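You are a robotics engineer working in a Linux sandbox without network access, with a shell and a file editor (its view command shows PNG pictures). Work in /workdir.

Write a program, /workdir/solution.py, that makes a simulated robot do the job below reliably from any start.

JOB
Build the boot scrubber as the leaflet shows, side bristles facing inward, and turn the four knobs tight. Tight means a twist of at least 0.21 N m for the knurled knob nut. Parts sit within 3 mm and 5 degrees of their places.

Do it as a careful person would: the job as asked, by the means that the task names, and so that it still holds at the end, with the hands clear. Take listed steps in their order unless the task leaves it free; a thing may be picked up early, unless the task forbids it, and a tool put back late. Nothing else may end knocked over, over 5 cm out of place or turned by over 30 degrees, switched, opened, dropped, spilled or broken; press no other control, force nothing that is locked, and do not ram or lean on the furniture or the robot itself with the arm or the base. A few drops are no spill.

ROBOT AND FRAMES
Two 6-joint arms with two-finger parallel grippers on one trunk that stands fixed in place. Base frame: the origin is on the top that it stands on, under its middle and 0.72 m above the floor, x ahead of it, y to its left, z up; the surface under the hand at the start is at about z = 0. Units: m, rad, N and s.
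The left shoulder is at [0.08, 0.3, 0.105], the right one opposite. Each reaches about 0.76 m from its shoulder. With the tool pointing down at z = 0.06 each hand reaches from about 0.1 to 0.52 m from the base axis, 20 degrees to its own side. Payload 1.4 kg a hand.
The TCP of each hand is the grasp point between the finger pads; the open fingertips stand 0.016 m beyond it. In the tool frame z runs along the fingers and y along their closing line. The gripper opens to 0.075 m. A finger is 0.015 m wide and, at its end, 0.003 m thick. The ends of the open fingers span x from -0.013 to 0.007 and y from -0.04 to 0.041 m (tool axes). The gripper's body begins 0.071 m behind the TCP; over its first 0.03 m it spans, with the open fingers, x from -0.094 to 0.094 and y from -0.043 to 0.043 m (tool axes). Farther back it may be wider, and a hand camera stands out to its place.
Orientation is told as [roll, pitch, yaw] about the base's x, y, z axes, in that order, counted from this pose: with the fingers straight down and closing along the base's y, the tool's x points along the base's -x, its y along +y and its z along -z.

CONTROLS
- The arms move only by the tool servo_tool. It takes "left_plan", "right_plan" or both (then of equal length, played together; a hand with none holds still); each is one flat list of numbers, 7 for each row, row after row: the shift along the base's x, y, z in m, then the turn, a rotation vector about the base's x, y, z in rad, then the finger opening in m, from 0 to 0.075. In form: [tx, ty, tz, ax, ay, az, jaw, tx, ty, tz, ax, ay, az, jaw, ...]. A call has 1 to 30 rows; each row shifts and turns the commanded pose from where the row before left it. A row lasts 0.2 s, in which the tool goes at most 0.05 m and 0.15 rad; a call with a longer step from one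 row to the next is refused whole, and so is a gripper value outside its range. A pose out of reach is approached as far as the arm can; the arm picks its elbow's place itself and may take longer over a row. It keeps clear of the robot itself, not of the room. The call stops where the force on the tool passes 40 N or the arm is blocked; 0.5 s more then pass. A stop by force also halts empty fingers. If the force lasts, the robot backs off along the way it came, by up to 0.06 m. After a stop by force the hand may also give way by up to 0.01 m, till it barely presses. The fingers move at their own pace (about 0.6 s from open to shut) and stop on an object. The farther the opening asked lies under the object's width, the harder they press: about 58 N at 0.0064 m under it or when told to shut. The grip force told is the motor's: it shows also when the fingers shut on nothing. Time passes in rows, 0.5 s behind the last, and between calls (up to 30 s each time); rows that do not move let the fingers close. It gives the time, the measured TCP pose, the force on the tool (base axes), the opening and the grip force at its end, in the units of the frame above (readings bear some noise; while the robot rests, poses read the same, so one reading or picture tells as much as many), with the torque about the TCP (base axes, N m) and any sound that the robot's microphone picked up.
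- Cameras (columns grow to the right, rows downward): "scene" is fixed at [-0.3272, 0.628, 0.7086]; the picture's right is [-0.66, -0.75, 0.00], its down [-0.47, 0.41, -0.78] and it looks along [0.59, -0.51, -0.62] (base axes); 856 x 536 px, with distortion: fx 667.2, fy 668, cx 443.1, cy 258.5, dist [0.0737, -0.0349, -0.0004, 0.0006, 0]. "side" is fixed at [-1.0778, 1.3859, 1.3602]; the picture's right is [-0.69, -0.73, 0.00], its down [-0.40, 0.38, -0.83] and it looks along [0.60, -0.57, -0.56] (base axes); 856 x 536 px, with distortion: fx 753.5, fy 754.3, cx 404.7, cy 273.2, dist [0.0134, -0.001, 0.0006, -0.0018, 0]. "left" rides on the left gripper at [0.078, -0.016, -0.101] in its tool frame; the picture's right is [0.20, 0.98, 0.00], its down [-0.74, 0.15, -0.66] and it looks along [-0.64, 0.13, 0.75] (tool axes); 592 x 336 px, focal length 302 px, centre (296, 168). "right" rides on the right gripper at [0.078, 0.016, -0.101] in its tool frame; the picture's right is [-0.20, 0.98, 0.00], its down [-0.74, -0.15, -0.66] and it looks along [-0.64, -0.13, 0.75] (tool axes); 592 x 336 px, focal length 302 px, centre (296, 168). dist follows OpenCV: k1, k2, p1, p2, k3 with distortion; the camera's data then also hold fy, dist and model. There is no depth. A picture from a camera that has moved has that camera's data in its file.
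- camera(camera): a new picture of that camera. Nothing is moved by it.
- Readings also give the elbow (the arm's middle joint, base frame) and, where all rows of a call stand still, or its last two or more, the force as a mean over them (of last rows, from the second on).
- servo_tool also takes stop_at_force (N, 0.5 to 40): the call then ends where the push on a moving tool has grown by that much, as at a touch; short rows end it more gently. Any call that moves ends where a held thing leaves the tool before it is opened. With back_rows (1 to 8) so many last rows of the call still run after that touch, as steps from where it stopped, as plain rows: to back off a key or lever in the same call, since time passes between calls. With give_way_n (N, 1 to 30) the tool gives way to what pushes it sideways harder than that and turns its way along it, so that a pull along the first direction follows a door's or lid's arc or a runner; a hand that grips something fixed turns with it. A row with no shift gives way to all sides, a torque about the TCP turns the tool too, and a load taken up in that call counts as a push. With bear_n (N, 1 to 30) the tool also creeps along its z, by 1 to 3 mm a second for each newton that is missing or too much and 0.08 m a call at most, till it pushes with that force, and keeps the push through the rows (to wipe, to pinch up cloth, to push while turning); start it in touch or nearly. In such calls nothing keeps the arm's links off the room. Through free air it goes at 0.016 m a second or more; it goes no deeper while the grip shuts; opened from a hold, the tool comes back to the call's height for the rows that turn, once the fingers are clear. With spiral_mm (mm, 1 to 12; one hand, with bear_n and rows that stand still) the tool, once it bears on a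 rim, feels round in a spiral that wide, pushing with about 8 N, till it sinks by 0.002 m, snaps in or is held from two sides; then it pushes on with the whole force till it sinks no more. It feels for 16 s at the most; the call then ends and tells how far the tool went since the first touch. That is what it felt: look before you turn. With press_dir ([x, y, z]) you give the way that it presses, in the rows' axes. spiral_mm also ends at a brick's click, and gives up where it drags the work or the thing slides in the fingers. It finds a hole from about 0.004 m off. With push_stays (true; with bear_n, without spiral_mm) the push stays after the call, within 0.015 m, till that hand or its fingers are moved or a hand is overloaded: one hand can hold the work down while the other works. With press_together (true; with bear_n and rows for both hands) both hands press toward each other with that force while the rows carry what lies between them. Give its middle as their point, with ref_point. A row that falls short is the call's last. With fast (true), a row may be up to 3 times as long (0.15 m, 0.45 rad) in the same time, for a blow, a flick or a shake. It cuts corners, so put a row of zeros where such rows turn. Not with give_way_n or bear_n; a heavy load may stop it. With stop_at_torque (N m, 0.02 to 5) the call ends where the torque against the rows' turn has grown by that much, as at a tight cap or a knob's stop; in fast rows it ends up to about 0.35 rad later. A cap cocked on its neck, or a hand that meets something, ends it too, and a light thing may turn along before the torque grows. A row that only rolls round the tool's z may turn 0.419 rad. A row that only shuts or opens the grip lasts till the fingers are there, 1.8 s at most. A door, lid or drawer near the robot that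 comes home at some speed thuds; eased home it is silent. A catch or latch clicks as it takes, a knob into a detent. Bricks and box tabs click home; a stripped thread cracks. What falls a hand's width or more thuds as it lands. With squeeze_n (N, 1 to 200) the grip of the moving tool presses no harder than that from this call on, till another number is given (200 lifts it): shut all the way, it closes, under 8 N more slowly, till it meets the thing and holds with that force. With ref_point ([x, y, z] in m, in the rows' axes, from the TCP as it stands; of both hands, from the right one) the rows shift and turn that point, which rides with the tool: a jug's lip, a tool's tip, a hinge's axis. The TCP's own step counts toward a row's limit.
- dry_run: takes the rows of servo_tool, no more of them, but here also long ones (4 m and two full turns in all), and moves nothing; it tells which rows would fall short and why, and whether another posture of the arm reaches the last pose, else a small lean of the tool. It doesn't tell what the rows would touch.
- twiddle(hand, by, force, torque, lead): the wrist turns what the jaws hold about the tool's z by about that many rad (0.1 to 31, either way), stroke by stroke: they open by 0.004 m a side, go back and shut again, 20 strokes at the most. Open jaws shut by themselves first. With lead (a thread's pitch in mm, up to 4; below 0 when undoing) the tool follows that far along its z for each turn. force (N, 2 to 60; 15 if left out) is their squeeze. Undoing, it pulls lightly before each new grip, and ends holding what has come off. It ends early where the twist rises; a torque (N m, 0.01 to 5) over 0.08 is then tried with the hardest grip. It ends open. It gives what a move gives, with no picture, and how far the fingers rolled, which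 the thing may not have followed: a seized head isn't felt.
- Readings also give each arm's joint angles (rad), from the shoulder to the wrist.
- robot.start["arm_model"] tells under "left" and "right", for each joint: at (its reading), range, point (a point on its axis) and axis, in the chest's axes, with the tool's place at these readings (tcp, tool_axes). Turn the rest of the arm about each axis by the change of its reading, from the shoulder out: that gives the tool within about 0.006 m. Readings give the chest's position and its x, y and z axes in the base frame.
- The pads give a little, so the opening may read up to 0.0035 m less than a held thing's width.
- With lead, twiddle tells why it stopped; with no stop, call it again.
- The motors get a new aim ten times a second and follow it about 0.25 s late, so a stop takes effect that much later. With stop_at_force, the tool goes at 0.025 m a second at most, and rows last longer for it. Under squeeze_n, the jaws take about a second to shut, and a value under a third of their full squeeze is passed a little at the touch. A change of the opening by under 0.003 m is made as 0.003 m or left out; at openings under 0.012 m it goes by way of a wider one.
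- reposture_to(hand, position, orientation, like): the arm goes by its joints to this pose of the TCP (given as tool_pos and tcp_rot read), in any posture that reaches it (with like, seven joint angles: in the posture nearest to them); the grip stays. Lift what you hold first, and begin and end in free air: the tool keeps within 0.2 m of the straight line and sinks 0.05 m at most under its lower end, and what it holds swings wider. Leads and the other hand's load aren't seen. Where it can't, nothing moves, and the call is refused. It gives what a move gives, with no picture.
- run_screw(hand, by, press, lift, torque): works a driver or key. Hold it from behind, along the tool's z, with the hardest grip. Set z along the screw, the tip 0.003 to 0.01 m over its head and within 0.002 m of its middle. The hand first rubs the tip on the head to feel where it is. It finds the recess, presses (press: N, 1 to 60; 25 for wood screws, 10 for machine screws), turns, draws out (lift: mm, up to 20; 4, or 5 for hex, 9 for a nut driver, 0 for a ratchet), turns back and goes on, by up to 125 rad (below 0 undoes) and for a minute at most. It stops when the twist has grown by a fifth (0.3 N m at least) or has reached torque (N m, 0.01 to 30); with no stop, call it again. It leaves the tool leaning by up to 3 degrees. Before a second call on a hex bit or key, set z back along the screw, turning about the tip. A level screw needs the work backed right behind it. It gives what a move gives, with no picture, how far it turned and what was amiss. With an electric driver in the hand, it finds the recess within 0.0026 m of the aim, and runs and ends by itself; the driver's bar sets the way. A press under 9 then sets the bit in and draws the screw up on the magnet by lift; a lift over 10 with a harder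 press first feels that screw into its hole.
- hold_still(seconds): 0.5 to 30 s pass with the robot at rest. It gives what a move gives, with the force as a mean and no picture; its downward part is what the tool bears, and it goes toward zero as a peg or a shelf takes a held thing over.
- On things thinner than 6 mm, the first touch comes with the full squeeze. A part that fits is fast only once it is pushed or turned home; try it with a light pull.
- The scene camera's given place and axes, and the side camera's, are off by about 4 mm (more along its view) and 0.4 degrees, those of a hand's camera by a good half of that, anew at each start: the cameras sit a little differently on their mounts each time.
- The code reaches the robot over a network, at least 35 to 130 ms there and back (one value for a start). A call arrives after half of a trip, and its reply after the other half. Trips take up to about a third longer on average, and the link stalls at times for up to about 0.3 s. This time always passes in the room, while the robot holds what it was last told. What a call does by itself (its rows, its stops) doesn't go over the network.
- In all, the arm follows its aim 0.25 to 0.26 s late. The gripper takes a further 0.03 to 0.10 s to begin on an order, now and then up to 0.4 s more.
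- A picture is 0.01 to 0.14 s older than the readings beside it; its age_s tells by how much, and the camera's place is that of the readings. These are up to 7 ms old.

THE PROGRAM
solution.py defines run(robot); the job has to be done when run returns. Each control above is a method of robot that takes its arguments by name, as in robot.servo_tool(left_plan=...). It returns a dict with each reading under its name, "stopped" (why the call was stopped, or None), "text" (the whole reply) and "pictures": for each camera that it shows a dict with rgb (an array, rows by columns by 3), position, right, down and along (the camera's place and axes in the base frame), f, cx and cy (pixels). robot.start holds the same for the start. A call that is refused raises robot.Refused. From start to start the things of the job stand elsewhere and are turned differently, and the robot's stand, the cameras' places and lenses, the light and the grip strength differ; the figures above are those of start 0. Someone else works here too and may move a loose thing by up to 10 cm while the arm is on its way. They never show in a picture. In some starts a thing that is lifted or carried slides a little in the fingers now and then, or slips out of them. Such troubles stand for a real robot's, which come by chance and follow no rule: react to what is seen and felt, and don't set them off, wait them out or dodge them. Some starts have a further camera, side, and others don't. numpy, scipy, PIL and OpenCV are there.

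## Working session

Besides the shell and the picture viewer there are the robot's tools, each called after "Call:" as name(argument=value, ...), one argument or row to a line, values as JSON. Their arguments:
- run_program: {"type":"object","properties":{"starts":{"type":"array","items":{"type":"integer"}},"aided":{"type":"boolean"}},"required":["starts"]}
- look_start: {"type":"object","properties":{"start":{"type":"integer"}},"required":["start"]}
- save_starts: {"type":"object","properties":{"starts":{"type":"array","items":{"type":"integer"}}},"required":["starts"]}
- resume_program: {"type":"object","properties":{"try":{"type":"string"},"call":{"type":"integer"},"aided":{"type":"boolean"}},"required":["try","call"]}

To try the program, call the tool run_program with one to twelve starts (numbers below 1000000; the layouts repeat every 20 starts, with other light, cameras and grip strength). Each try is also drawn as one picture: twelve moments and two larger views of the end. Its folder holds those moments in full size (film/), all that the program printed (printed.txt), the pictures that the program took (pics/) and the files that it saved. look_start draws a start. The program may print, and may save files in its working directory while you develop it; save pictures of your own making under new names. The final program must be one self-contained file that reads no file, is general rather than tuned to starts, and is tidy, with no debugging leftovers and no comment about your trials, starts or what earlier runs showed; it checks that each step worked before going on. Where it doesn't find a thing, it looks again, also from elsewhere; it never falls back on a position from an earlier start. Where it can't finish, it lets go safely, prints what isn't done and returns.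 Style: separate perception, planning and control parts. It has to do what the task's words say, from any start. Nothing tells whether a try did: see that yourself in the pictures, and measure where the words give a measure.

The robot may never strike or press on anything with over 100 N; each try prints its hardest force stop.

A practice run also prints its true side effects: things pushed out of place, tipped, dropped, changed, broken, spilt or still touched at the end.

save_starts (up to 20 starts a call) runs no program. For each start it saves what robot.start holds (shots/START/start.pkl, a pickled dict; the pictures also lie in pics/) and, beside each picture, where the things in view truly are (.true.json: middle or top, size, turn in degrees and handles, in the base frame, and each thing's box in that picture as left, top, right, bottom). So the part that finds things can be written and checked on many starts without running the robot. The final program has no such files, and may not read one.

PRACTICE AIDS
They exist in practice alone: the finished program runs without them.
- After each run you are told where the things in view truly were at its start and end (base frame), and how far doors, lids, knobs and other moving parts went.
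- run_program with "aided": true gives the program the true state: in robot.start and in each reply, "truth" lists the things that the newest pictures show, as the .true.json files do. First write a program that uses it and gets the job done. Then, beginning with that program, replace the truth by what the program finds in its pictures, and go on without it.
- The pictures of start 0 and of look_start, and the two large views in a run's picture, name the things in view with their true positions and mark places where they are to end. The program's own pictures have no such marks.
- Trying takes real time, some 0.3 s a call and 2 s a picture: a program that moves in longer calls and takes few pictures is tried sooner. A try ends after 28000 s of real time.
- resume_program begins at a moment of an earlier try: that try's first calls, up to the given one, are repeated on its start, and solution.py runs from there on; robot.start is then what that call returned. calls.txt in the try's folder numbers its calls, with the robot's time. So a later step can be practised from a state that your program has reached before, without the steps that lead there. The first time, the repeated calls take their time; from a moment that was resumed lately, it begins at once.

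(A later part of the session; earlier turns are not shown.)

Call:
run_program(
  starts=[81,84,87,88,89,91,92,94,96,85,83,99],
)

```text
start 81: the program ran to its end; ended at 1902 s after 1057 calls; force stops 0; side effects: none; picture: runs/021_start81/film.png
truly, at the start (base frame, m): scrubber base middle [0.325, 0.058, 0.064], turned -90.0 degrees; red sole brush middle [0.28, 0.233, 0.029], turned -90.0 degrees; red sole brush middle [0.28, 0.301, 0.029], turned -90.0 degrees; red sole brush middle [0.28, 0.369, 0.029], turned -90.0 degrees; scraper bar middle [0.28, 0.434, 0.023], turned 0.0 degrees; scraper bar middle [0.28, 0.49, 0.023], turned 0.0 degrees; spacer sleeve middle [0.426, 0.47, 0.021], turned 81.0 degrees; spacer sleeve middle [0.475, 0.304, 0.021], turned 105.0 degrees; spacer sleeve middle [0.417, 0.325, 0.021], turned 88.0 degrees; spacer sleeve middle [0.462, 0.46, 0.021], turned 11.0 degrees; blue side brush middle [0.28, -0.124, 0.025], turned -90.0 degrees; blue side brush middle [0.28, -0.204, 0.025], turned 90.0 degrees; yellow side brush middle [0.28, -0.284, 0.025], turned -90.0 degrees; yellow side brush middle [0.317, -0.447, 0.021], turned -124.0 degrees; knurled knob nut middle [0.435, -0.15, 0.022], turned 15.0 degrees; knurled knob nut middle [0.445, -0.202, 0.022], turned -90.0 degrees
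truly, at the end (base frame, m): scrubber base middle [0.325, 0.058, 0.064], turned -90.0 degrees; red sole brush middle [0.325, 0.007, 0.03], turned -90.0 degrees; red sole brush middle [0.324, 0.058, 0.03], turned -90.0 degrees; red sole brush middle [0.325, 0.108, 0.03], turned -90.0 degrees; scraper bar middle [0.24, 0.057, 0.04], turned -90.0 degrees; scraper bar middle [0.41, 0.058, 0.04], turned -90.0 degrees; spacer sleeve middle [0.411, 0.158, 0.042], turned 51.0 degrees; spacer sleeve middle [0.41, -0.042, 0.042], turned 81.0 degrees; spacer sleeve middle [0.24, 0.158, 0.042], turned 13.0 degrees; spacer sleeve middle [0.24, -0.042, 0.041], turned 58.0 degrees; blue side brush middle [0.325, 0.144, 0.07], turned -90.0 degrees; blue side brush middle [0.324, -0.028, 0.07], turned 90.0 degrees; yellow side brush middle [0.325, -0.029, 0.102], turned 90.0 degrees; yellow side brush middle [0.325, 0.144, 0.102], turned -90.0 degrees; knurled knob nut middle [0.24, 0.158, 0.131], turned 91.0 degrees; knurled knob nut middle [0.41, -0.042, 0.131], turned -75.0 degrees
the left arm was stopped: stopped in row 4 (left hand): the held thing left the tool; the commanded pose is now the measured one; trying again
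the fingers didn't get round the yellow side brush; trying again
The boot scrubber is built, and its four knobs are tight.

start 84: the program ran to its end; ended at 1902 s after 1087 calls; force stops 0; side effects: none; picture: runs/021_start84/film.png
truly, at the start (base frame, m): scrubber base middle [0.325, 0.058, 0.064], turned -90.0 degrees; red sole brush middle [0.28, 0.233, 0.029], turned -90.0 degrees; red sole brush middle [0.28, 0.301, 0.029], turned -90.0 degrees; red sole brush middle [0.28, 0.369, 0.029], turned -90.0 degrees; scraper bar middle [0.28, 0.434, 0.023], turned 0.0 degrees; scraper bar middle [0.189, 0.526, 0.022], turned 162.0 degrees; spacer sleeve middle [0.487, 0.302, 0.021], turned 155.0 degrees; spacer sleeve middle [0.338, 0.512, 0.021], turned 159.0 degrees; spacer sleeve middle [0.437, 0.471, 0.021], turned 135.0 degrees; spacer sleeve middle [0.511, 0.477, 0.009], turned -88.0 degrees; blue side brush middle [0.28, -0.124, 0.025], turned -90.0 degrees; blue side brush middle [0.28, -0.204, 0.025], turned 90.0 degrees; yellow side brush middle [0.28, -0.284, 0.025], turned -90.0 degrees; yellow side brush middle [0.212, -0.472, 0.016], turned -85.0 degrees; knurled knob nut middle [0.43, -0.152, 0.022], turned 166.0 degrees; knurled knob nut middle [0.445, -0.202, 0.022], turned -90.0 degrees
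truly, at the end (base frame, m): scrubber base middle [0.325, 0.058, 0.064], turned -90.0 degrees; red sole brush middle [0.324, 0.058, 0.03], turned -90.0 degrees; red sole brush middle [0.325, 0.108, 0.03], turned -90.0 degrees; red sole brush middle [0.325, 0.009, 0.03], turned -90.0 degrees; scraper bar middle [0.239, 0.059, 0.04], turned -90.0 degrees; scraper bar middle [0.41, 0.058, 0.04], turned 90.0 degrees; spacer sleeve middle [0.24, -0.042, 0.041], turned -126.0 degrees; spacer sleeve middle [0.241, 0.158, 0.043], turned 112.0 degrees; spacer sleeve middle [0.411, 0.158, 0.043], turned 61.0 degrees; spacer sleeve middle [0.409, -0.042, 0.041], turned 49.0 degrees; blue side brush middle [0.325, 0.143, 0.07], turned -90.0 degrees; blue side brush middle [0.324, -0.028, 0.069], turned 90.0 degrees; yellow side brush middle [0.324, -0.028, 0.101], turned 90.0 degrees; yellow side brush middle [0.325, 0.144, 0.102], turned -90.0 degrees; knurled knob nut middle [0.41, 0.158, 0.132], turned -21.0 degrees; knurled knob nut middle [0.41, -0.042, 0.13], turned 45.0 degrees
the red sole brush isn't down on its seat; trying again
the right arm was stopped: stopped in row 3 (right hand): the held thing left the tool; the commanded pose is now the measured one; trying again
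The boot scrubber is built, and its four knobs are tight.

start 87: the program ran to its end; ended at 1915 s after 1062 calls; force stops 0; side effects: none; picture: runs/021_start87/film.png
truly, at the start (base frame, m): scrubber base middle [0.325, 0.058, 0.064], turned -90.0 degrees; red sole brush middle [0.263, 0.229, 0.029], turned -90.0 degrees; red sole brush middle [0.263, 0.297, 0.029], turned -90.0 degrees; red sole brush middle [0.263, 0.365, 0.029], turned -90.0 degrees; scraper bar middle [0.263, 0.43, 0.023], turned 0.0 degrees; scraper bar middle [0.263, 0.486, 0.023], turned 0.0 degrees; spacer sleeve middle [0.456, 0.301, 0.021], turned 104.0 degrees; spacer sleeve middle [0.456, 0.383, 0.021], turned 69.0 degrees; spacer sleeve middle [0.426, 0.535, 0.009], turned -2.0 degrees; spacer sleeve middle [0.393, 0.362, 0.021], turned -79.0 degrees; blue side brush middle [0.263, -0.128, 0.025], turned -90.0 degrees; blue side brush middle [0.263, -0.208, 0.025], turned 90.0 degrees; yellow side brush middle [0.262, -0.288, 0.025], turned -90.0 degrees; yellow side brush middle [0.262, -0.368, 0.025], turned 90.0 degrees; knurled knob nut middle [0.428, -0.136, 0.022], turned -90.0 degrees; knurled knob nut middle [0.428, -0.206, 0.022], turned -90.0 degrees
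truly, at the end (base frame, m): scrubber base middle [0.325, 0.058, 0.064], turned -90.0 degrees; red sole brush middle [0.326, 0.108, 0.03], turned -90.0 degrees; red sole brush middle [0.325, 0.058, 0.03], turned -90.0 degrees; red sole brush middle [0.325, 0.008, 0.03], turned -90.0 degrees; scraper bar middle [0.24, 0.058, 0.04], turned -90.0 degrees; scraper bar middle [0.41, 0.059, 0.04], turned -90.0 degrees; spacer sleeve middle [0.411, 0.158, 0.042], turned 104.0 degrees; spacer sleeve middle [0.24, -0.042, 0.042], turned 51.0 degrees; spacer sleeve middle [0.41, -0.042, 0.042], turned 172.0 degrees; spacer sleeve middle [0.241, 0.158, 0.042], turned 175.0 degrees; blue side brush middle [0.325, 0.144, 0.07], turned -90.0 degrees; blue side brush middle [0.324, -0.028, 0.07], turned 90.0 degrees; yellow side brush middle [0.326, 0.144, 0.102], turned -90.0 degrees; yellow side brush middle [0.326, -0.028, 0.102], turned 90.0 degrees; knurled knob nut middle [0.41, -0.042, 0.131], turned -15.0 degrees; knurled knob nut middle [0.24, -0.042, 0.131], turned -59.0 degrees
the left arm was stopped: stopped in row 5 (left hand): the held thing left the tool; the commanded pose is now the measured one; trying again
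the left arm was stopped: stopped in row 5 (left hand): the held thing left the tool; the commanded pose is now the measured one; trying again
The boot scrubber is built, and its four knobs are tight.

start 88: the program ran to its end; ended at 1819 s after 969 calls; force stops 0; side effects: none; picture: runs/021_start88/film.png
truly, at the start (base frame, m): scrubber base middle [0.325, 0.058, 0.064], turned -90.0 degrees; red sole brush middle [0.28, 0.233, 0.029], turned -90.0 degrees; red sole brush middle [0.28, 0.301, 0.029], turned -90.0 degrees; red sole brush middle [0.28, 0.369, 0.029], turned -90.0 degrees; scraper bar middle [0.28, 0.434, 0.023], turned 0.0 degrees; scraper bar middle [0.181, 0.505, 0.023], turned 167.0 degrees; spacer sleeve middle [0.479, 0.445, 0.021], turned 49.0 degrees; spacer sleeve middle [0.489, 0.395, 0.021], turned 77.0 degrees; spacer sleeve middle [0.483, 0.316, 0.021], turned 1.0 degrees; spacer sleeve middle [0.517, 0.513, 0.009], turned 103.0 degrees; blue side brush middle [0.28, -0.124, 0.025], turned -90.0 degrees; blue side brush middle [0.28, -0.204, 0.025], turned 90.0 degrees; yellow side brush middle [0.28, -0.284, 0.025], turned -90.0 degrees; yellow side brush middle [0.261, -0.433, 0.023], turned -29.0 degrees; knurled knob nut middle [0.445, -0.132, 0.022], turned -90.0 degrees; knurled knob nut middle [0.445, -0.202, 0.022], turned -90.0 degrees
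truly, at the end (base frame, m): scrubber base middle [0.325, 0.058, 0.064], turned -90.0 degrees; red sole brush middle [0.325, 0.108, 0.03], turned -90.0 degrees; red sole brush middle [0.325, 0.008, 0.03], turned -90.0 degrees; red sole brush middle [0.325, 0.057, 0.03], turned -90.0 degrees; scraper bar middle [0.239, 0.058, 0.04], turned -90.0 degrees; scraper bar middle [0.41, 0.058, 0.04], turned 90.0 degrees; spacer sleeve middle [0.24, 0.158, 0.042], turned 22.0 degrees; spacer sleeve middle [0.41, 0.158, 0.042], turned 45.0 degrees; spacer sleeve middle [0.24, -0.042, 0.042], turned 74.0 degrees; spacer sleeve middle [0.409, -0.042, 0.041], turned -97.0 degrees; blue side brush middle [0.325, 0.144, 0.07], turned -90.0 degrees; blue side brush middle [0.324, -0.028, 0.07], turned 90.0 degrees; yellow side brush middle [0.324, 0.144, 0.102], turned -90.0 degrees; yellow side brush middle [0.324, -0.028, 0.101], turned 90.0 degrees; knurled knob nut middle [0.24, 0.158, 0.131], turned -87.0 degrees; knurled knob nut middle [0.24, -0.042, 0.131], turned -60.0 degrees
not where it was seen: yellow side brush; trying again
The boot scrubber is built, and its four knobs are tight.

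start 89: the program ran to its end; ended at 1783 s after 965 calls; force stops 0; side effects: none; picture: runs/021_start89/film.png
truly, at the start (base frame, m): scrubber base middle [0.325, 0.058, 0.064], turned -90.0 degrees; red sole brush middle [0.28, 0.233, 0.029], turned -90.0 degrees; red sole brush middle [0.28, 0.301, 0.029], turned -90.0 degrees; red sole brush middle [0.235, 0.367, 0.029], turned 85.0 degrees; scraper bar middle [0.28, 0.434, 0.023], turned 0.0 degrees; scraper bar middle [0.261, 0.524, 0.022], turned -27.0 degrees; spacer sleeve middle [0.484, 0.41, 0.021], turned 11.0 degrees; spacer sleeve middle [0.43, 0.253, 0.021], turned -134.0 degrees; spacer sleeve middle [0.487, 0.467, 0.021], turned -59.0 degrees; spacer sleeve middle [0.38, 0.371, 0.021], turned -128.0 degrees; blue side brush middle [0.28, -0.124, 0.025], turned -90.0 degrees; blue side brush middle [0.28, -0.204, 0.025], turned 90.0 degrees; yellow side brush middle [0.28, -0.284, 0.025], turned -90.0 degrees; yellow side brush middle [0.289, -0.443, 0.022], turned -155.0 degrees; knurled knob nut middle [0.445, -0.132, 0.022], turned -90.0 degrees; knurled knob nut middle [0.445, -0.202, 0.022], turned -90.0 degrees
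truly, at the end (base frame, m): scrubber base middle [0.325, 0.058, 0.064], turned -90.0 degrees; red sole brush middle [0.324, 0.108, 0.03], turned -90.0 degrees; red sole brush middle [0.324, 0.008, 0.03], turned -90.0 degrees; red sole brush middle [0.325, 0.058, 0.03], turned 90.0 degrees; scraper bar middle [0.24, 0.058, 0.04], turned -90.0 degrees; scraper bar middle [0.41, 0.059, 0.04], turned -90.0 degrees; spacer sleeve middle [0.41, 0.158, 0.042], turned -95.0 degrees; spacer sleeve middle [0.24, -0.043, 0.041], turned -55.0 degrees; spacer sleeve middle [0.41, -0.042, 0.042], turned -140.0 degrees; spacer sleeve middle [0.239, 0.158, 0.042], turned 112.0 degrees; blue side brush middle [0.325, 0.144, 0.07], turned -90.0 degrees; blue side brush middle [0.325, -0.029, 0.07], turned 90.0 degrees; yellow side brush middle [0.324, 0.145, 0.102], turned -90.0 degrees; yellow side brush middle [0.326, -0.028, 0.102], turned 90.0 degrees; knurled knob nut middle [0.41, 0.158, 0.131], turned 134.0 degrees; knurled knob nut middle [0.24, 0.158, 0.131], turned -114.0 degrees
The boot scrubber is built, and its four knobs are tight.

start 91: the program ran to its end; ended at 1912 s after 1054 calls; force stops 0; side effects: none; picture: runs/021_start91/film.png
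truly, at the start (base frame, m): scrubber base middle [0.325, 0.058, 0.064], turned -90.0 degrees; red sole brush middle [0.28, 0.233, 0.029], turned -90.0 degrees; red sole brush middle [0.28, 0.301, 0.029], turned -90.0 degrees; red sole brush middle [0.28, 0.369, 0.029], turned -90.0 degrees; scraper bar middle [0.28, 0.434, 0.023], turned 0.0 degrees; scraper bar middle [0.28, 0.49, 0.023], turned 0.0 degrees; spacer sleeve middle [0.441, 0.324, 0.021], turned -124.0 degrees; spacer sleeve middle [0.486, 0.395, 0.021], turned 33.0 degrees; spacer sleeve middle [0.44, 0.466, 0.021], turned 74.0 degrees; spacer sleeve middle [0.478, 0.504, 0.021], turned 31.0 degrees; blue side brush middle [0.28, -0.124, 0.025], turned -90.0 degrees; blue side brush middle [0.28, -0.204, 0.025], turned 90.0 degrees; yellow side brush middle [0.28, -0.284, 0.025], turned -90.0 degrees; yellow side brush middle [0.258, -0.398, 0.025], turned 110.0 degrees; knurled knob nut middle [0.445, -0.132, 0.022], turned -90.0 degrees; knurled knob nut middle [0.445, -0.202, 0.022], turned -90.0 degrees
truly, at the end (base frame, m): scrubber base middle [0.325, 0.058, 0.064], turned -90.0 degrees; red sole brush middle [0.325, 0.108, 0.03], turned -90.0 degrees; red sole brush middle [0.325, 0.058, 0.03], turned -90.0 degrees; red sole brush middle [0.324, 0.008, 0.03], turned -90.0 degrees; scraper bar middle [0.239, 0.058, 0.04], turned -90.0 degrees; scraper bar middle [0.41, 0.059, 0.04], turned -90.0 degrees; spacer sleeve middle [0.24, 0.158, 0.042], turned -160.0 degrees; spacer sleeve middle [0.41, -0.042, 0.042], turned 112.0 degrees; spacer sleeve middle [0.41, 0.159, 0.042], turned 28.0 degrees; spacer sleeve middle [0.24, -0.042, 0.042], turned 73.0 degrees; blue side brush middle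 [0.324, 0.144, 0.07], turned -90.0 degrees; blue side brush middle [0.326, -0.028, 0.07], turned 90.0 degrees; yellow side brush middle [0.325, 0.145, 0.102], turned -90.0 degrees; yellow side brush middle [0.325, -0.029, 0.102], turned 90.0 degrees; knurled knob nut middle [0.24, 0.158, 0.131], turned -1.0 degrees; knurled knob nut middle [0.41, -0.042, 0.131], turned -8.0 degrees
not where it was seen: red sole brush; trying again
the left arm was stopped: out of reach; trying again
the left arm was stopped: out of reach; trying again
the left arm was stopped: out of reach; trying again
the left arm was stopped: out of reach; trying again
the left arm was stopped: out of reach; trying again
the left arm was stopped: out of reach; trying again
the left arm was stopped: out of reach; trying again
the left arm was stopped: out of reach; trying again
the left arm was stopped: out of reach; trying again
The boot scrubber is built, and its four knobs are tight.

start 92: the program ran to its end; ended at 1861 s after 1006 calls; force stops 0; side effects: none; picture: runs/021_start92/film.png
truly, at the start (base frame, m): scrubber base middle [0.325, 0.058, 0.064], turned -90.0 degrees; red sole brush middle [0.279, 0.232, 0.029], turned -90.0 degrees; red sole brush middle [0.279, 0.3, 0.029], turned -90.0 degrees; red sole brush middle [0.28, 0.368, 0.029], turned -90.0 degrees; scraper bar middle [0.28, 0.433, 0.023], turned 0.0 degrees; scraper bar middle [0.246, 0.525, 0.021], turned 176.0 degrees; spacer sleeve middle [0.483, 0.416, 0.021], turned 66.0 degrees; spacer sleeve middle [0.483, 0.312, 0.021], turned 60.0 degrees; spacer sleeve middle [0.459, 0.244, 0.021], turned -130.0 degrees; spacer sleeve middle [0.433, 0.468, 0.021], turned 41.0 degrees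; blue side brush middle [0.277, -0.125, 0.025], turned -90.0 degrees; blue side brush middle [0.276, -0.205, 0.025], turned 90.0 degrees; yellow side brush middle [0.276, -0.285, 0.025], turned -90.0 degrees; yellow side brush middle [0.235, -0.421, 0.023], turned -55.0 degrees; knurled knob nut middle [0.45, -0.158, 0.022], turned -90.0 degrees; knurled knob nut middle [0.441, -0.204, 0.022], turned -90.0 degrees
truly, at the end (base frame, m): scrubber base middle [0.325, 0.058, 0.064], turned -90.0 degrees; red sole brush middle [0.324, 0.058, 0.03], turned -90.0 degrees; red sole brush middle [0.325, 0.108, 0.03], turned -90.0 degrees; red sole brush middle [0.324, 0.008, 0.03], turned -90.0 degrees; scraper bar middle [0.24, 0.057, 0.04], turned -90.0 degrees; scraper bar middle [0.41, 0.059, 0.04], turned 90.0 degrees; spacer sleeve middle [0.41, 0.159, 0.041], turned 35.0 degrees; spacer sleeve middle [0.41, -0.042, 0.042], turned 171.0 degrees; spacer sleeve middle [0.24, 0.158, 0.041], turned -17.0 degrees; blue side brush middle [0.324, 0.144, 0.069], turned -90.0 degrees; blue side brush middle [0.324, -0.028, 0.07], turned 90.0 degrees; yellow side brush middle [0.326, 0.144, 0.101], turned -90.0 degrees; yellow side brush middle [0.325, -0.028, 0.102], turned 90.0 degrees; knurled knob nut middle [0.41, 0.158, 0.13], turned 103.0 degrees; knurled knob nut middle [0.24, 0.158, 0.13], turned -4.0 degrees; knurled knob nut middle [0.41, -0.042, 0.131], turned 168.0 degrees
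not where it was seen: red sole brush; trying again
the fingers didn't get round the knob; trying again
The boot scrubber is built, and its four knobs are tight.

start 94: the program ran to its end; ended at 1821 s after 992 calls; force stops 0; side effects: none; picture: runs/021_start94/film.png
truly, at the start (base frame, m): scrubber base middle [0.325, 0.058, 0.064], turned -90.0 degrees; red sole brush middle [0.265, 0.23, 0.029], turned -90.0 degrees; red sole brush middle [0.265, 0.298, 0.029], turned -90.0 degrees; red sole brush middle [0.266, 0.366, 0.029], turned -90.0 degrees; scraper bar middle [0.266, 0.431, 0.023], turned 0.0 degrees; scraper bar middle [0.267, 0.487, 0.023], turned 0.0 degrees; spacer sleeve middle [0.43, 0.239, 0.021], turned -90.0 degrees; spacer sleeve middle [0.431, 0.41, 0.021], turned 89.0 degrees; spacer sleeve middle [0.421, 0.285, 0.021], turned 103.0 degrees; spacer sleeve middle [0.473, 0.47, 0.021], turned -109.0 degrees; blue side brush middle [0.262, -0.127, 0.025], turned -90.0 degrees; blue side brush middle [0.261, -0.207, 0.025], turned 90.0 degrees; yellow side brush middle [0.26, -0.287, 0.025], turned -90.0 degrees; yellow side brush middle [0.26, -0.367, 0.025], turned 90.0 degrees; knurled knob nut middle [0.432, -0.121, 0.022], turned 85.0 degrees; knurled knob nut middle [0.435, -0.19, 0.022], turned 0.0 degrees
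truly, at the end (base frame, m): scrubber base middle [0.325, 0.058, 0.064], turned -90.0 degrees; red sole brush middle [0.325, 0.109, 0.03], turned -90.0 degrees; red sole brush middle [0.325, 0.009, 0.03], turned -90.0 degrees; red sole brush middle [0.324, 0.058, 0.03], turned -90.0 degrees; scraper bar middle [0.41, 0.058, 0.04], turned -90.0 degrees; scraper bar middle [0.24, 0.059, 0.04], turned -90.0 degrees; spacer sleeve middle [0.24, -0.042, 0.042], turned -1.0 degrees; spacer sleeve middle [0.41, 0.158, 0.042], turned 60.0 degrees; spacer sleeve middle [0.24, 0.159, 0.042], turned 103.0 degrees; spacer sleeve middle [0.41, -0.042, 0.042], turned 175.0 degrees; blue side brush middle [0.325, 0.144, 0.07], turned -90.0 degrees; blue side brush middle [0.326, -0.028, 0.07], turned 90.0 degrees; yellow side brush middle [0.326, 0.145, 0.102], turned -90.0 degrees; yellow side brush middle [0.325, -0.029, 0.102], turned 90.0 degrees; knurled knob nut middle [0.24, 0.158, 0.131], turned 21.0 degrees; knurled knob nut middle [0.41, -0.042, 0.131], turned 110.0 degrees
The boot scrubber is built, and its four knobs are tight.

start 96: the program ran to its end; ended at 1890 s after 1074 calls; force stops 0; side effects: none; picture: runs/021_start96/film.png
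truly, at the start (base frame, m): scrubber base middle [0.375, 0.058, 0.064], turned -90.0 degrees; red sole brush middle [0.33, 0.233, 0.029], turned -90.0 degrees; red sole brush middle [0.33, 0.301, 0.029], turned -90.0 degrees; red sole brush middle [0.33, 0.369, 0.029], turned -90.0 degrees; scraper bar middle [0.33, 0.434, 0.023], turned 0.0 degrees; scraper bar middle [0.33, 0.49, 0.023], turned 0.0 degrees; spacer sleeve middle [0.495, 0.243, 0.021], turned -90.0 degrees; spacer sleeve middle [0.526, 0.465, 0.021], turned -115.0 degrees; spacer sleeve middle [0.469, 0.323, 0.021], turned 144.0 degrees; spacer sleeve middle [0.533, 0.315, 0.021], turned -2.0 degrees; blue side brush middle [0.33, -0.124, 0.025], turned -90.0 degrees; blue side brush middle [0.33, -0.204, 0.025], turned 90.0 degrees; yellow side brush middle [0.33, -0.284, 0.025], turned -90.0 degrees; yellow side brush middle [0.33, -0.364, 0.025], turned 90.0 degrees; knurled knob nut middle [0.487, -0.106, 0.022], turned -54.0 degrees; knurled knob nut middle [0.494, -0.18, 0.022], turned -75.0 degrees
truly, at the end (base frame, m): scrubber base middle [0.375, 0.058, 0.064], turned -90.0 degrees; red sole brush middle [0.375, 0.108, 0.03], turned -90.0 degrees; red sole brush middle [0.375, 0.007, 0.03], turned -90.0 degrees; red sole brush middle [0.374, 0.058, 0.03], turned -90.0 degrees; scraper bar middle [0.46, 0.059, 0.04], turned -90.0 degrees; scraper bar middle [0.29, 0.059, 0.04], turned -90.0 degrees; spacer sleeve middle [0.46, 0.158, 0.042], turned -135.0 degrees; spacer sleeve middle [0.289, -0.042, 0.042], turned -146.0 degrees; spacer sleeve middle [0.29, 0.158, 0.042], turned 128.0 degrees; spacer sleeve middle [0.459, -0.042, 0.042], turned -3.0 degrees; blue side brush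 middle [0.374, 0.144, 0.07], turned -90.0 degrees; blue side brush middle [0.375, -0.028, 0.07], turned 90.0 degrees; yellow side brush middle [0.374, 0.145, 0.102], turned -90.0 degrees; yellow side brush middle [0.375, -0.028, 0.102], turned 90.0 degrees; knurled knob nut middle [0.46, 0.158, 0.131], turned 125.0 degrees; knurled knob nut middle [0.29, 0.158, 0.131], turned 0.0 degrees
the right arm was stopped: stopped in row 6 (right hand): the held thing left the tool; the commanded pose is now the measured one; trying again
The boot scrubber is built, and its four knobs are tight.

start 85: the program ran to its end; ended at 1855 s after 1074 calls; force stops 0; side effects: none; picture: runs/021_start85/film.png
truly, at the start (base frame, m): scrubber base middle [0.325, 0.058, 0.064], turned -90.0 degrees; red sole brush middle [0.28, 0.233, 0.029], turned -90.0 degrees; red sole brush middle [0.28, 0.301, 0.029], turned -90.0 degrees; red sole brush middle [0.28, 0.369, 0.029], turned -90.0 degrees; scraper bar middle [0.28, 0.434, 0.023], turned 0.0 degrees; scraper bar middle [0.28, 0.49, 0.023], turned 0.0 degrees; spacer sleeve middle [0.419, 0.266, 0.021], turned 1.0 degrees; spacer sleeve middle [0.445, 0.303, 0.021], turned -90.0 degrees; spacer sleeve middle [0.47, 0.484, 0.021], turned -43.0 degrees; spacer sleeve middle [0.45, 0.405, 0.021], turned 129.0 degrees; blue side brush middle [0.28, -0.124, 0.025], turned -90.0 degrees; blue side brush middle [0.258, -0.199, 0.025], turned -95.0 degrees; yellow side brush middle [0.28, -0.284, 0.025], turned -90.0 degrees; yellow side brush middle [0.37, -0.432, 0.023], turned -3.0 degrees; knurled knob nut middle [0.445, -0.132, 0.022], turned -90.0 degrees; knurled knob nut middle [0.44, -0.191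, 0.022], turned 176.0 degrees
truly, at the end (base frame, m): scrubber base middle [0.325, 0.058, 0.064], turned -90.0 degrees; red sole brush middle [0.325, 0.108, 0.03], turned -90.0 degrees; red sole brush middle [0.325, 0.058, 0.03], turned -90.0 degrees; red sole brush middle [0.325, 0.008, 0.03], turned -90.0 degrees; scraper bar middle [0.239, 0.059, 0.04], turned -90.0 degrees; scraper bar middle [0.409, 0.058, 0.04], turned -90.0 degrees; spacer sleeve middle [0.411, 0.158, 0.042], turned -71.0 degrees; spacer sleeve middle [0.409, -0.042, 0.041], turned 17.0 degrees; spacer sleeve middle [0.241, 0.158, 0.042], turned 49.0 degrees; blue side brush middle [0.325, 0.144, 0.07], turned -90.0 degrees; blue side brush middle [0.325, -0.028, 0.07], turned 90.0 degrees; yellow side brush middle [0.326, 0.144, 0.102], turned -90.0 degrees; yellow side brush middle [0.324, -0.028, 0.102], turned 90.0 degrees; knurled knob nut middle [0.41, 0.158, 0.131], turned 88.0 degrees; knurled knob nut middle [0.24, -0.042, 0.131], turned -162.0 degrees; knurled knob nut middle [0.24, 0.158, 0.131], turned -142.0 degrees
The boot scrubber is built, and its four knobs are tight.

start 83: the program ran to its end; ended at 2313 s after 1199 calls; force stops 0; side effects: none; picture: runs/021_start83/film.png
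truly, at the start (base frame, m): scrubber base middle [0.325, 0.058, 0.064], turned -90.0 degrees; red sole brush middle [0.28, 0.233, 0.029], turned -90.0 degrees; red sole brush middle [0.28, 0.301, 0.029], turned -90.0 degrees; red sole brush middle [0.28, 0.369, 0.029], turned -90.0 degrees; scraper bar middle [0.28, 0.434, 0.023], turned 0.0 degrees; scraper bar middle [0.28, 0.49, 0.023], turned 0.0 degrees; spacer sleeve middle [0.411, 0.313, 0.021], turned 9.0 degrees; spacer sleeve middle [0.462, 0.486, 0.021], turned -3.0 degrees; spacer sleeve middle [0.485, 0.338, 0.021], turned 168.0 degrees; spacer sleeve middle [0.416, 0.253, 0.021], turned -20.0 degrees; blue side brush middle [0.28, -0.124, 0.025], turned -90.0 degrees; blue side brush middle [0.28, -0.204, 0.025], turned 90.0 degrees; yellow side brush middle [0.28, -0.284, 0.025], turned -90.0 degrees; yellow side brush middle [0.28, -0.364, 0.025], turned 90.0 degrees; knurled knob nut middle [0.452, -0.104, 0.022], turned 147.0 degrees; knurled knob nut middle [0.445, -0.202, 0.022], turned -90.0 degrees
truly, at the end (base frame, m): scrubber base middle [0.325, 0.058, 0.064], turned -90.0 degrees; red sole brush middle [0.325, 0.108, 0.03], turned -90.0 degrees; red sole brush middle [0.325, 0.008, 0.03], turned -90.0 degrees; red sole brush middle [0.325, 0.058, 0.03], turned -90.0 degrees; scraper bar middle [0.239, 0.059, 0.04], turned -90.0 degrees; scraper bar middle [0.409, 0.059, 0.04], turned -90.0 degrees; spacer sleeve middle [0.24, 0.158, 0.042], turned 7.0 degrees; spacer sleeve middle [0.41, 0.158, 0.042], turned -77.0 degrees; spacer sleeve middle [0.41, -0.043, 0.042], turned 141.0 degrees; spacer sleeve middle [0.24, -0.043, 0.042], turned 57.0 degrees; blue side brush middle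 [0.324, 0.144, 0.07], turned -90.0 degrees; blue side brush middle [0.325, -0.029, 0.07], turned 90.0 degrees; yellow side brush middle [0.325, 0.145, 0.102], turned -90.0 degrees; yellow side brush middle [0.326, -0.029, 0.102], turned 90.0 degrees; knurled knob nut middle [0.41, 0.158, 0.131], turned -76.0 degrees; knurled knob nut middle [0.24, 0.158, 0.13], turned -160.0 degrees
the left arm was stopped: stopped in row 14 (left hand): the held thing left the tool; the commanded pose is now the measured one; trying again
not where it was seen: blue side brush; trying again
not where it was seen: red sole brush; trying again
not where it was seen: knob; trying again
The boot scrubber is built, and its four knobs are tight.

start 99: the program ran to its end; ended at 1830 s after 1020 calls; force stops 0; side effects: none; picture: runs/021_start99/film.png
truly, at the start (base frame, m): scrubber base middle [0.325, 0.058, 0.064], turned -90.0 degrees; red sole brush middle [0.28, 0.233, 0.029], turned -90.0 degrees; red sole brush middle [0.28, 0.301, 0.029], turned -90.0 degrees; red sole brush middle [0.28, 0.369, 0.029], turned -90.0 degrees; scraper bar middle [0.28, 0.434, 0.023], turned 0.0 degrees; scraper bar middle [0.321, 0.502, 0.023], turned 16.0 degrees; spacer sleeve middle [0.464, 0.316, 0.021], turned 86.0 degrees; spacer sleeve middle [0.473, 0.413, 0.021], turned 106.0 degrees; spacer sleeve middle [0.425, 0.271, 0.021], turned -135.0 degrees; spacer sleeve middle [0.468, 0.515, 0.021], turned 71.0 degrees; blue side brush middle [0.28, -0.124, 0.025], turned -90.0 degrees; blue side brush middle [0.28, -0.204, 0.025], turned 90.0 degrees; yellow side brush middle [0.28, -0.284, 0.025], turned -90.0 degrees; yellow side brush middle [0.44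, -0.435, 0.016], turned 85.0 degrees; knurled knob nut middle [0.445, -0.132, 0.022], turned -90.0 degrees; knurled knob nut middle [0.445, -0.202, 0.022], turned -90.0 degrees
truly, at the end (base frame, m): scrubber base middle [0.325, 0.058, 0.064], turned -90.0 degrees; red sole brush middle [0.325, 0.108, 0.03], turned -90.0 degrees; red sole brush middle [0.325, 0.058, 0.03], turned -90.0 degrees; red sole brush middle [0.324, 0.008, 0.03], turned -90.0 degrees; scraper bar middle [0.41, 0.059, 0.04], turned -90.0 degrees; scraper bar middle [0.24, 0.059, 0.04], turned -90.0 degrees; spacer sleeve middle [0.41, 0.158, 0.042], turned 58.0 degrees; spacer sleeve middle [0.24, -0.042, 0.041], turned 76.0 degrees; spacer sleeve middle [0.24, 0.159, 0.042], turned 151.0 degrees; spacer sleeve middle [0.41, -0.042, 0.042], turned -49.0 degrees; blue side brush middle [0.325, 0.144, 0.07], turned -90.0 degrees; blue side brush middle [0.325, -0.028, 0.07], turned 90.0 degrees; yellow side brush middle [0.324, 0.145, 0.102], turned -90.0 degrees; yellow side brush middle [0.325, -0.029, 0.101], turned 90.0 degrees; knurled knob nut middle [0.24, 0.158, 0.131], turned -107.0 degrees; knurled knob nut middle [0.24, -0.042, 0.13], turned 120.0 degrees
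The boot scrubber is built, and its four knobs are tight.
```

```bash
cd /workdir; ls runs/021_start84 runs/021_start84/film | head -40; grep -n "TIGHTENED\|SETBACK\|FAILURE" runs/021_start84/notes.txt | cut -c1-200; echo; grep -n -B3 -A3 "out of reach" runs/021_start91/notes.txt | cut -c1-260 | head -70
```

```text
runs/021_start84:
calls.txt
ck
film
film.png
notes.txt
pics
printed.txt
rec.pkl
solution.py
start.pkl

runs/021_start84/film:
00_0s.png
01_46s.png
02_111s.png
03_220s.png
04_308s.png
05_437s.png
06_681s.png
07_939s.png
08_1158s.png
09_1353s.png
10_1671s.png
11_1902s.png
120:[ 107  255.2   96] SETBACK the red sole brush isn't down on its seat
484:[ 442  709.9  132] SETBACK the right arm was stopped: stopped in row 3 (right hand): the held thing left the tool; the commanded pose is now the measured one
778:[ 960 1693.8  163] TIGHTENED 441 True
791:[ 983 1763.4  164] TIGHTENED 484 True
817:[1008 1791.2  165] TIGHTENED 33 True
842:[1037 1839.3  165] TIGHTENED 228 True
859:[1053 1860.4  166] TIGHTENED 8 True
870:[1063 1872.6  166] TIGHTENED 1 True
894:[1086 1899.0  167] TIGHTENED 19 True

599-[ 660 1137.3  135] travel right [ 282.  -408.   269.1] 24
600-[ 661 1141.9  135] stroke left [237.1 157.8 125.2] 4 -278 240
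601-[ 661 1141.9  135] travel left [237.1 157.8 170.2] 24
602:[ 662 1145.2  135] SETBACK the left arm was stopped: out of reach
603-[ 662 1145.2  136] travel left [338.   50.1 215.7] 7
604-[ 664 1148.0  136]    base 0.82 435 [-0.2 -0.8 -0.5  0.  -0.  -0.1] 1.0
605-[ 664 1148.0  136] checkpoint 664
606-[ 664 1148.0  136] stroke left [237.1 157.8 125.2] 4 -278 240
607-[ 664 1148.0  136] travel left [237.1 157.8 170.2] 15
608:[ 665 1150.9  136] SETBACK the left arm was stopped: out of reach
609-[ 665 1150.9  137] travel left [268.2 104.  234.3] 9
610-[ 667 1154.1  137]    base 0.8 417 [ 0.2 -0.   0.1 -0.   0.1  0.1] 0.5
611-[ 667 1154.1  137] checkpoint 667
612-[ 667 1154.1  138] stroke left [237.1 157.8 125.2] 4 -278 240
613-[ 667 1154.1  138] travel left [237.1 157.8 170.2] 13
614:[ 668 1157.4  138] SETBACK the left arm was stopped: out of reach
615-[ 668 1157.4  138] travel left [389.2  97.5 236.8] 8
616-[ 670 1160.3  139]    base 0.8 511 [ 0.1 -0.1  0.1  0.  -0.1  0. ] 0.1
617-[ 670 1160.3  139] checkpoint 670
618-[ 670 1160.3  139] stroke left [237.1 157.8 125.2] 4 -278 240
619-[ 670 1160.3  139] travel left [237.1 157.8 170.2] 15
620:[ 671 1163.5  139] SETBACK the left arm was stopped: out of reach
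621-[ 671 1163.5  139] travel left [338.   50.1 215.7] 8
622-[ 673 1166.3  140]    base 0.79 454 [ 0.8 -0.1 -0.   0.  -0.   0.1] 1.0
623-[ 673 1166.3  140] checkpoint 673
624-[ 673 1166.3  140] stroke left [237.1 157.8 125.2] 4 -278 240
625-[ 673 1166.3  140] travel left [237.1 157.8 170.2] 18
626:[ 674 1169.5  140] SETBACK the left arm was stopped: out of reach
627-[ 674 1169.5  141] travel left [275.2  12.4 252.2] 11
628-[ 676 1173.1  141]    base 0.78 421 [-0.9 -1.1 -0.3  0.   0.1 -0.1] 1.7
629-[ 676 1173.1  141] checkpoint 676
630-[ 676 1173.1  141] stroke left [237.1 157.8 125.2] 4 -278 240
631-[ 676 1173.1  141] travel left [237.1 157.8 170.2] 14
632:[ 677 1176.7  141] SETBACK the left arm was stopped: out of reach
633-[ 677 1176.7  142] travel left [389.2  97.5 236.8] 9
634-[ 679 1179.4  142]    base 0.82 503 [ 0.4  0.2  0.3 -0.  -0.   0.1] 0.7
635-[ 679 1179.4  142] checkpoint 679
636-[ 679 1179.4  142] stroke left [237.1 157.8 125.2] 4 -278 240
637-[ 679 1179.4  142] travel left [237.1 157.8 170.2] 17
638:[ 680 1182.4  142] SETBACK the left arm was stopped: out of reach
639-[ 680 1182.4  143] travel left [338.   50.1 215.7] 7
640-[ 682 1185.3  143]    base 0.84 435 [-0.5 -1.3 -0.2  0.   0.  -0.1] 1.7
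641-[ 682 1185.3  143] checkpoint 682
642-[ 682 1185.3  143] stroke left [237.1 157.8 125.2] 4 -278 240
643-[ 682 1185.3  143] travel left [237.1 157.8 170.2] 15
644:[ 683 1188.1  143] SETBACK the left arm was stopped: out of reach
645-[ 683 1188.1  144] travel left [275.2  12.4 252.2] 11
646-[ 685 1191.8  144]    base 0.78 417 [-0.7 -0.8 -0.4  0.   0.1 -0.1] 1.3
647-[ 685 1191.8  144] checkpoint 685
648-[ 685 1191.8  144] stroke left [237.1 157.8 125.2] 4 -278 240
649-[ 685 1191.8  145] travel left [237.1 157.8 170.2] 14
650:[ 686 1195.3  145] SETBACK the left arm was stopped: out of reach
651-[ 686 1195.3  146] travel left [389.2  97.5 236.8] 8
652-[ 688 1198.3  146]    base 0.82 498 [ 0.2  0.4  0.1  0.  -0.   0. ] 0.5
653-[ 688 1198.3  146] checkpoint 688
```

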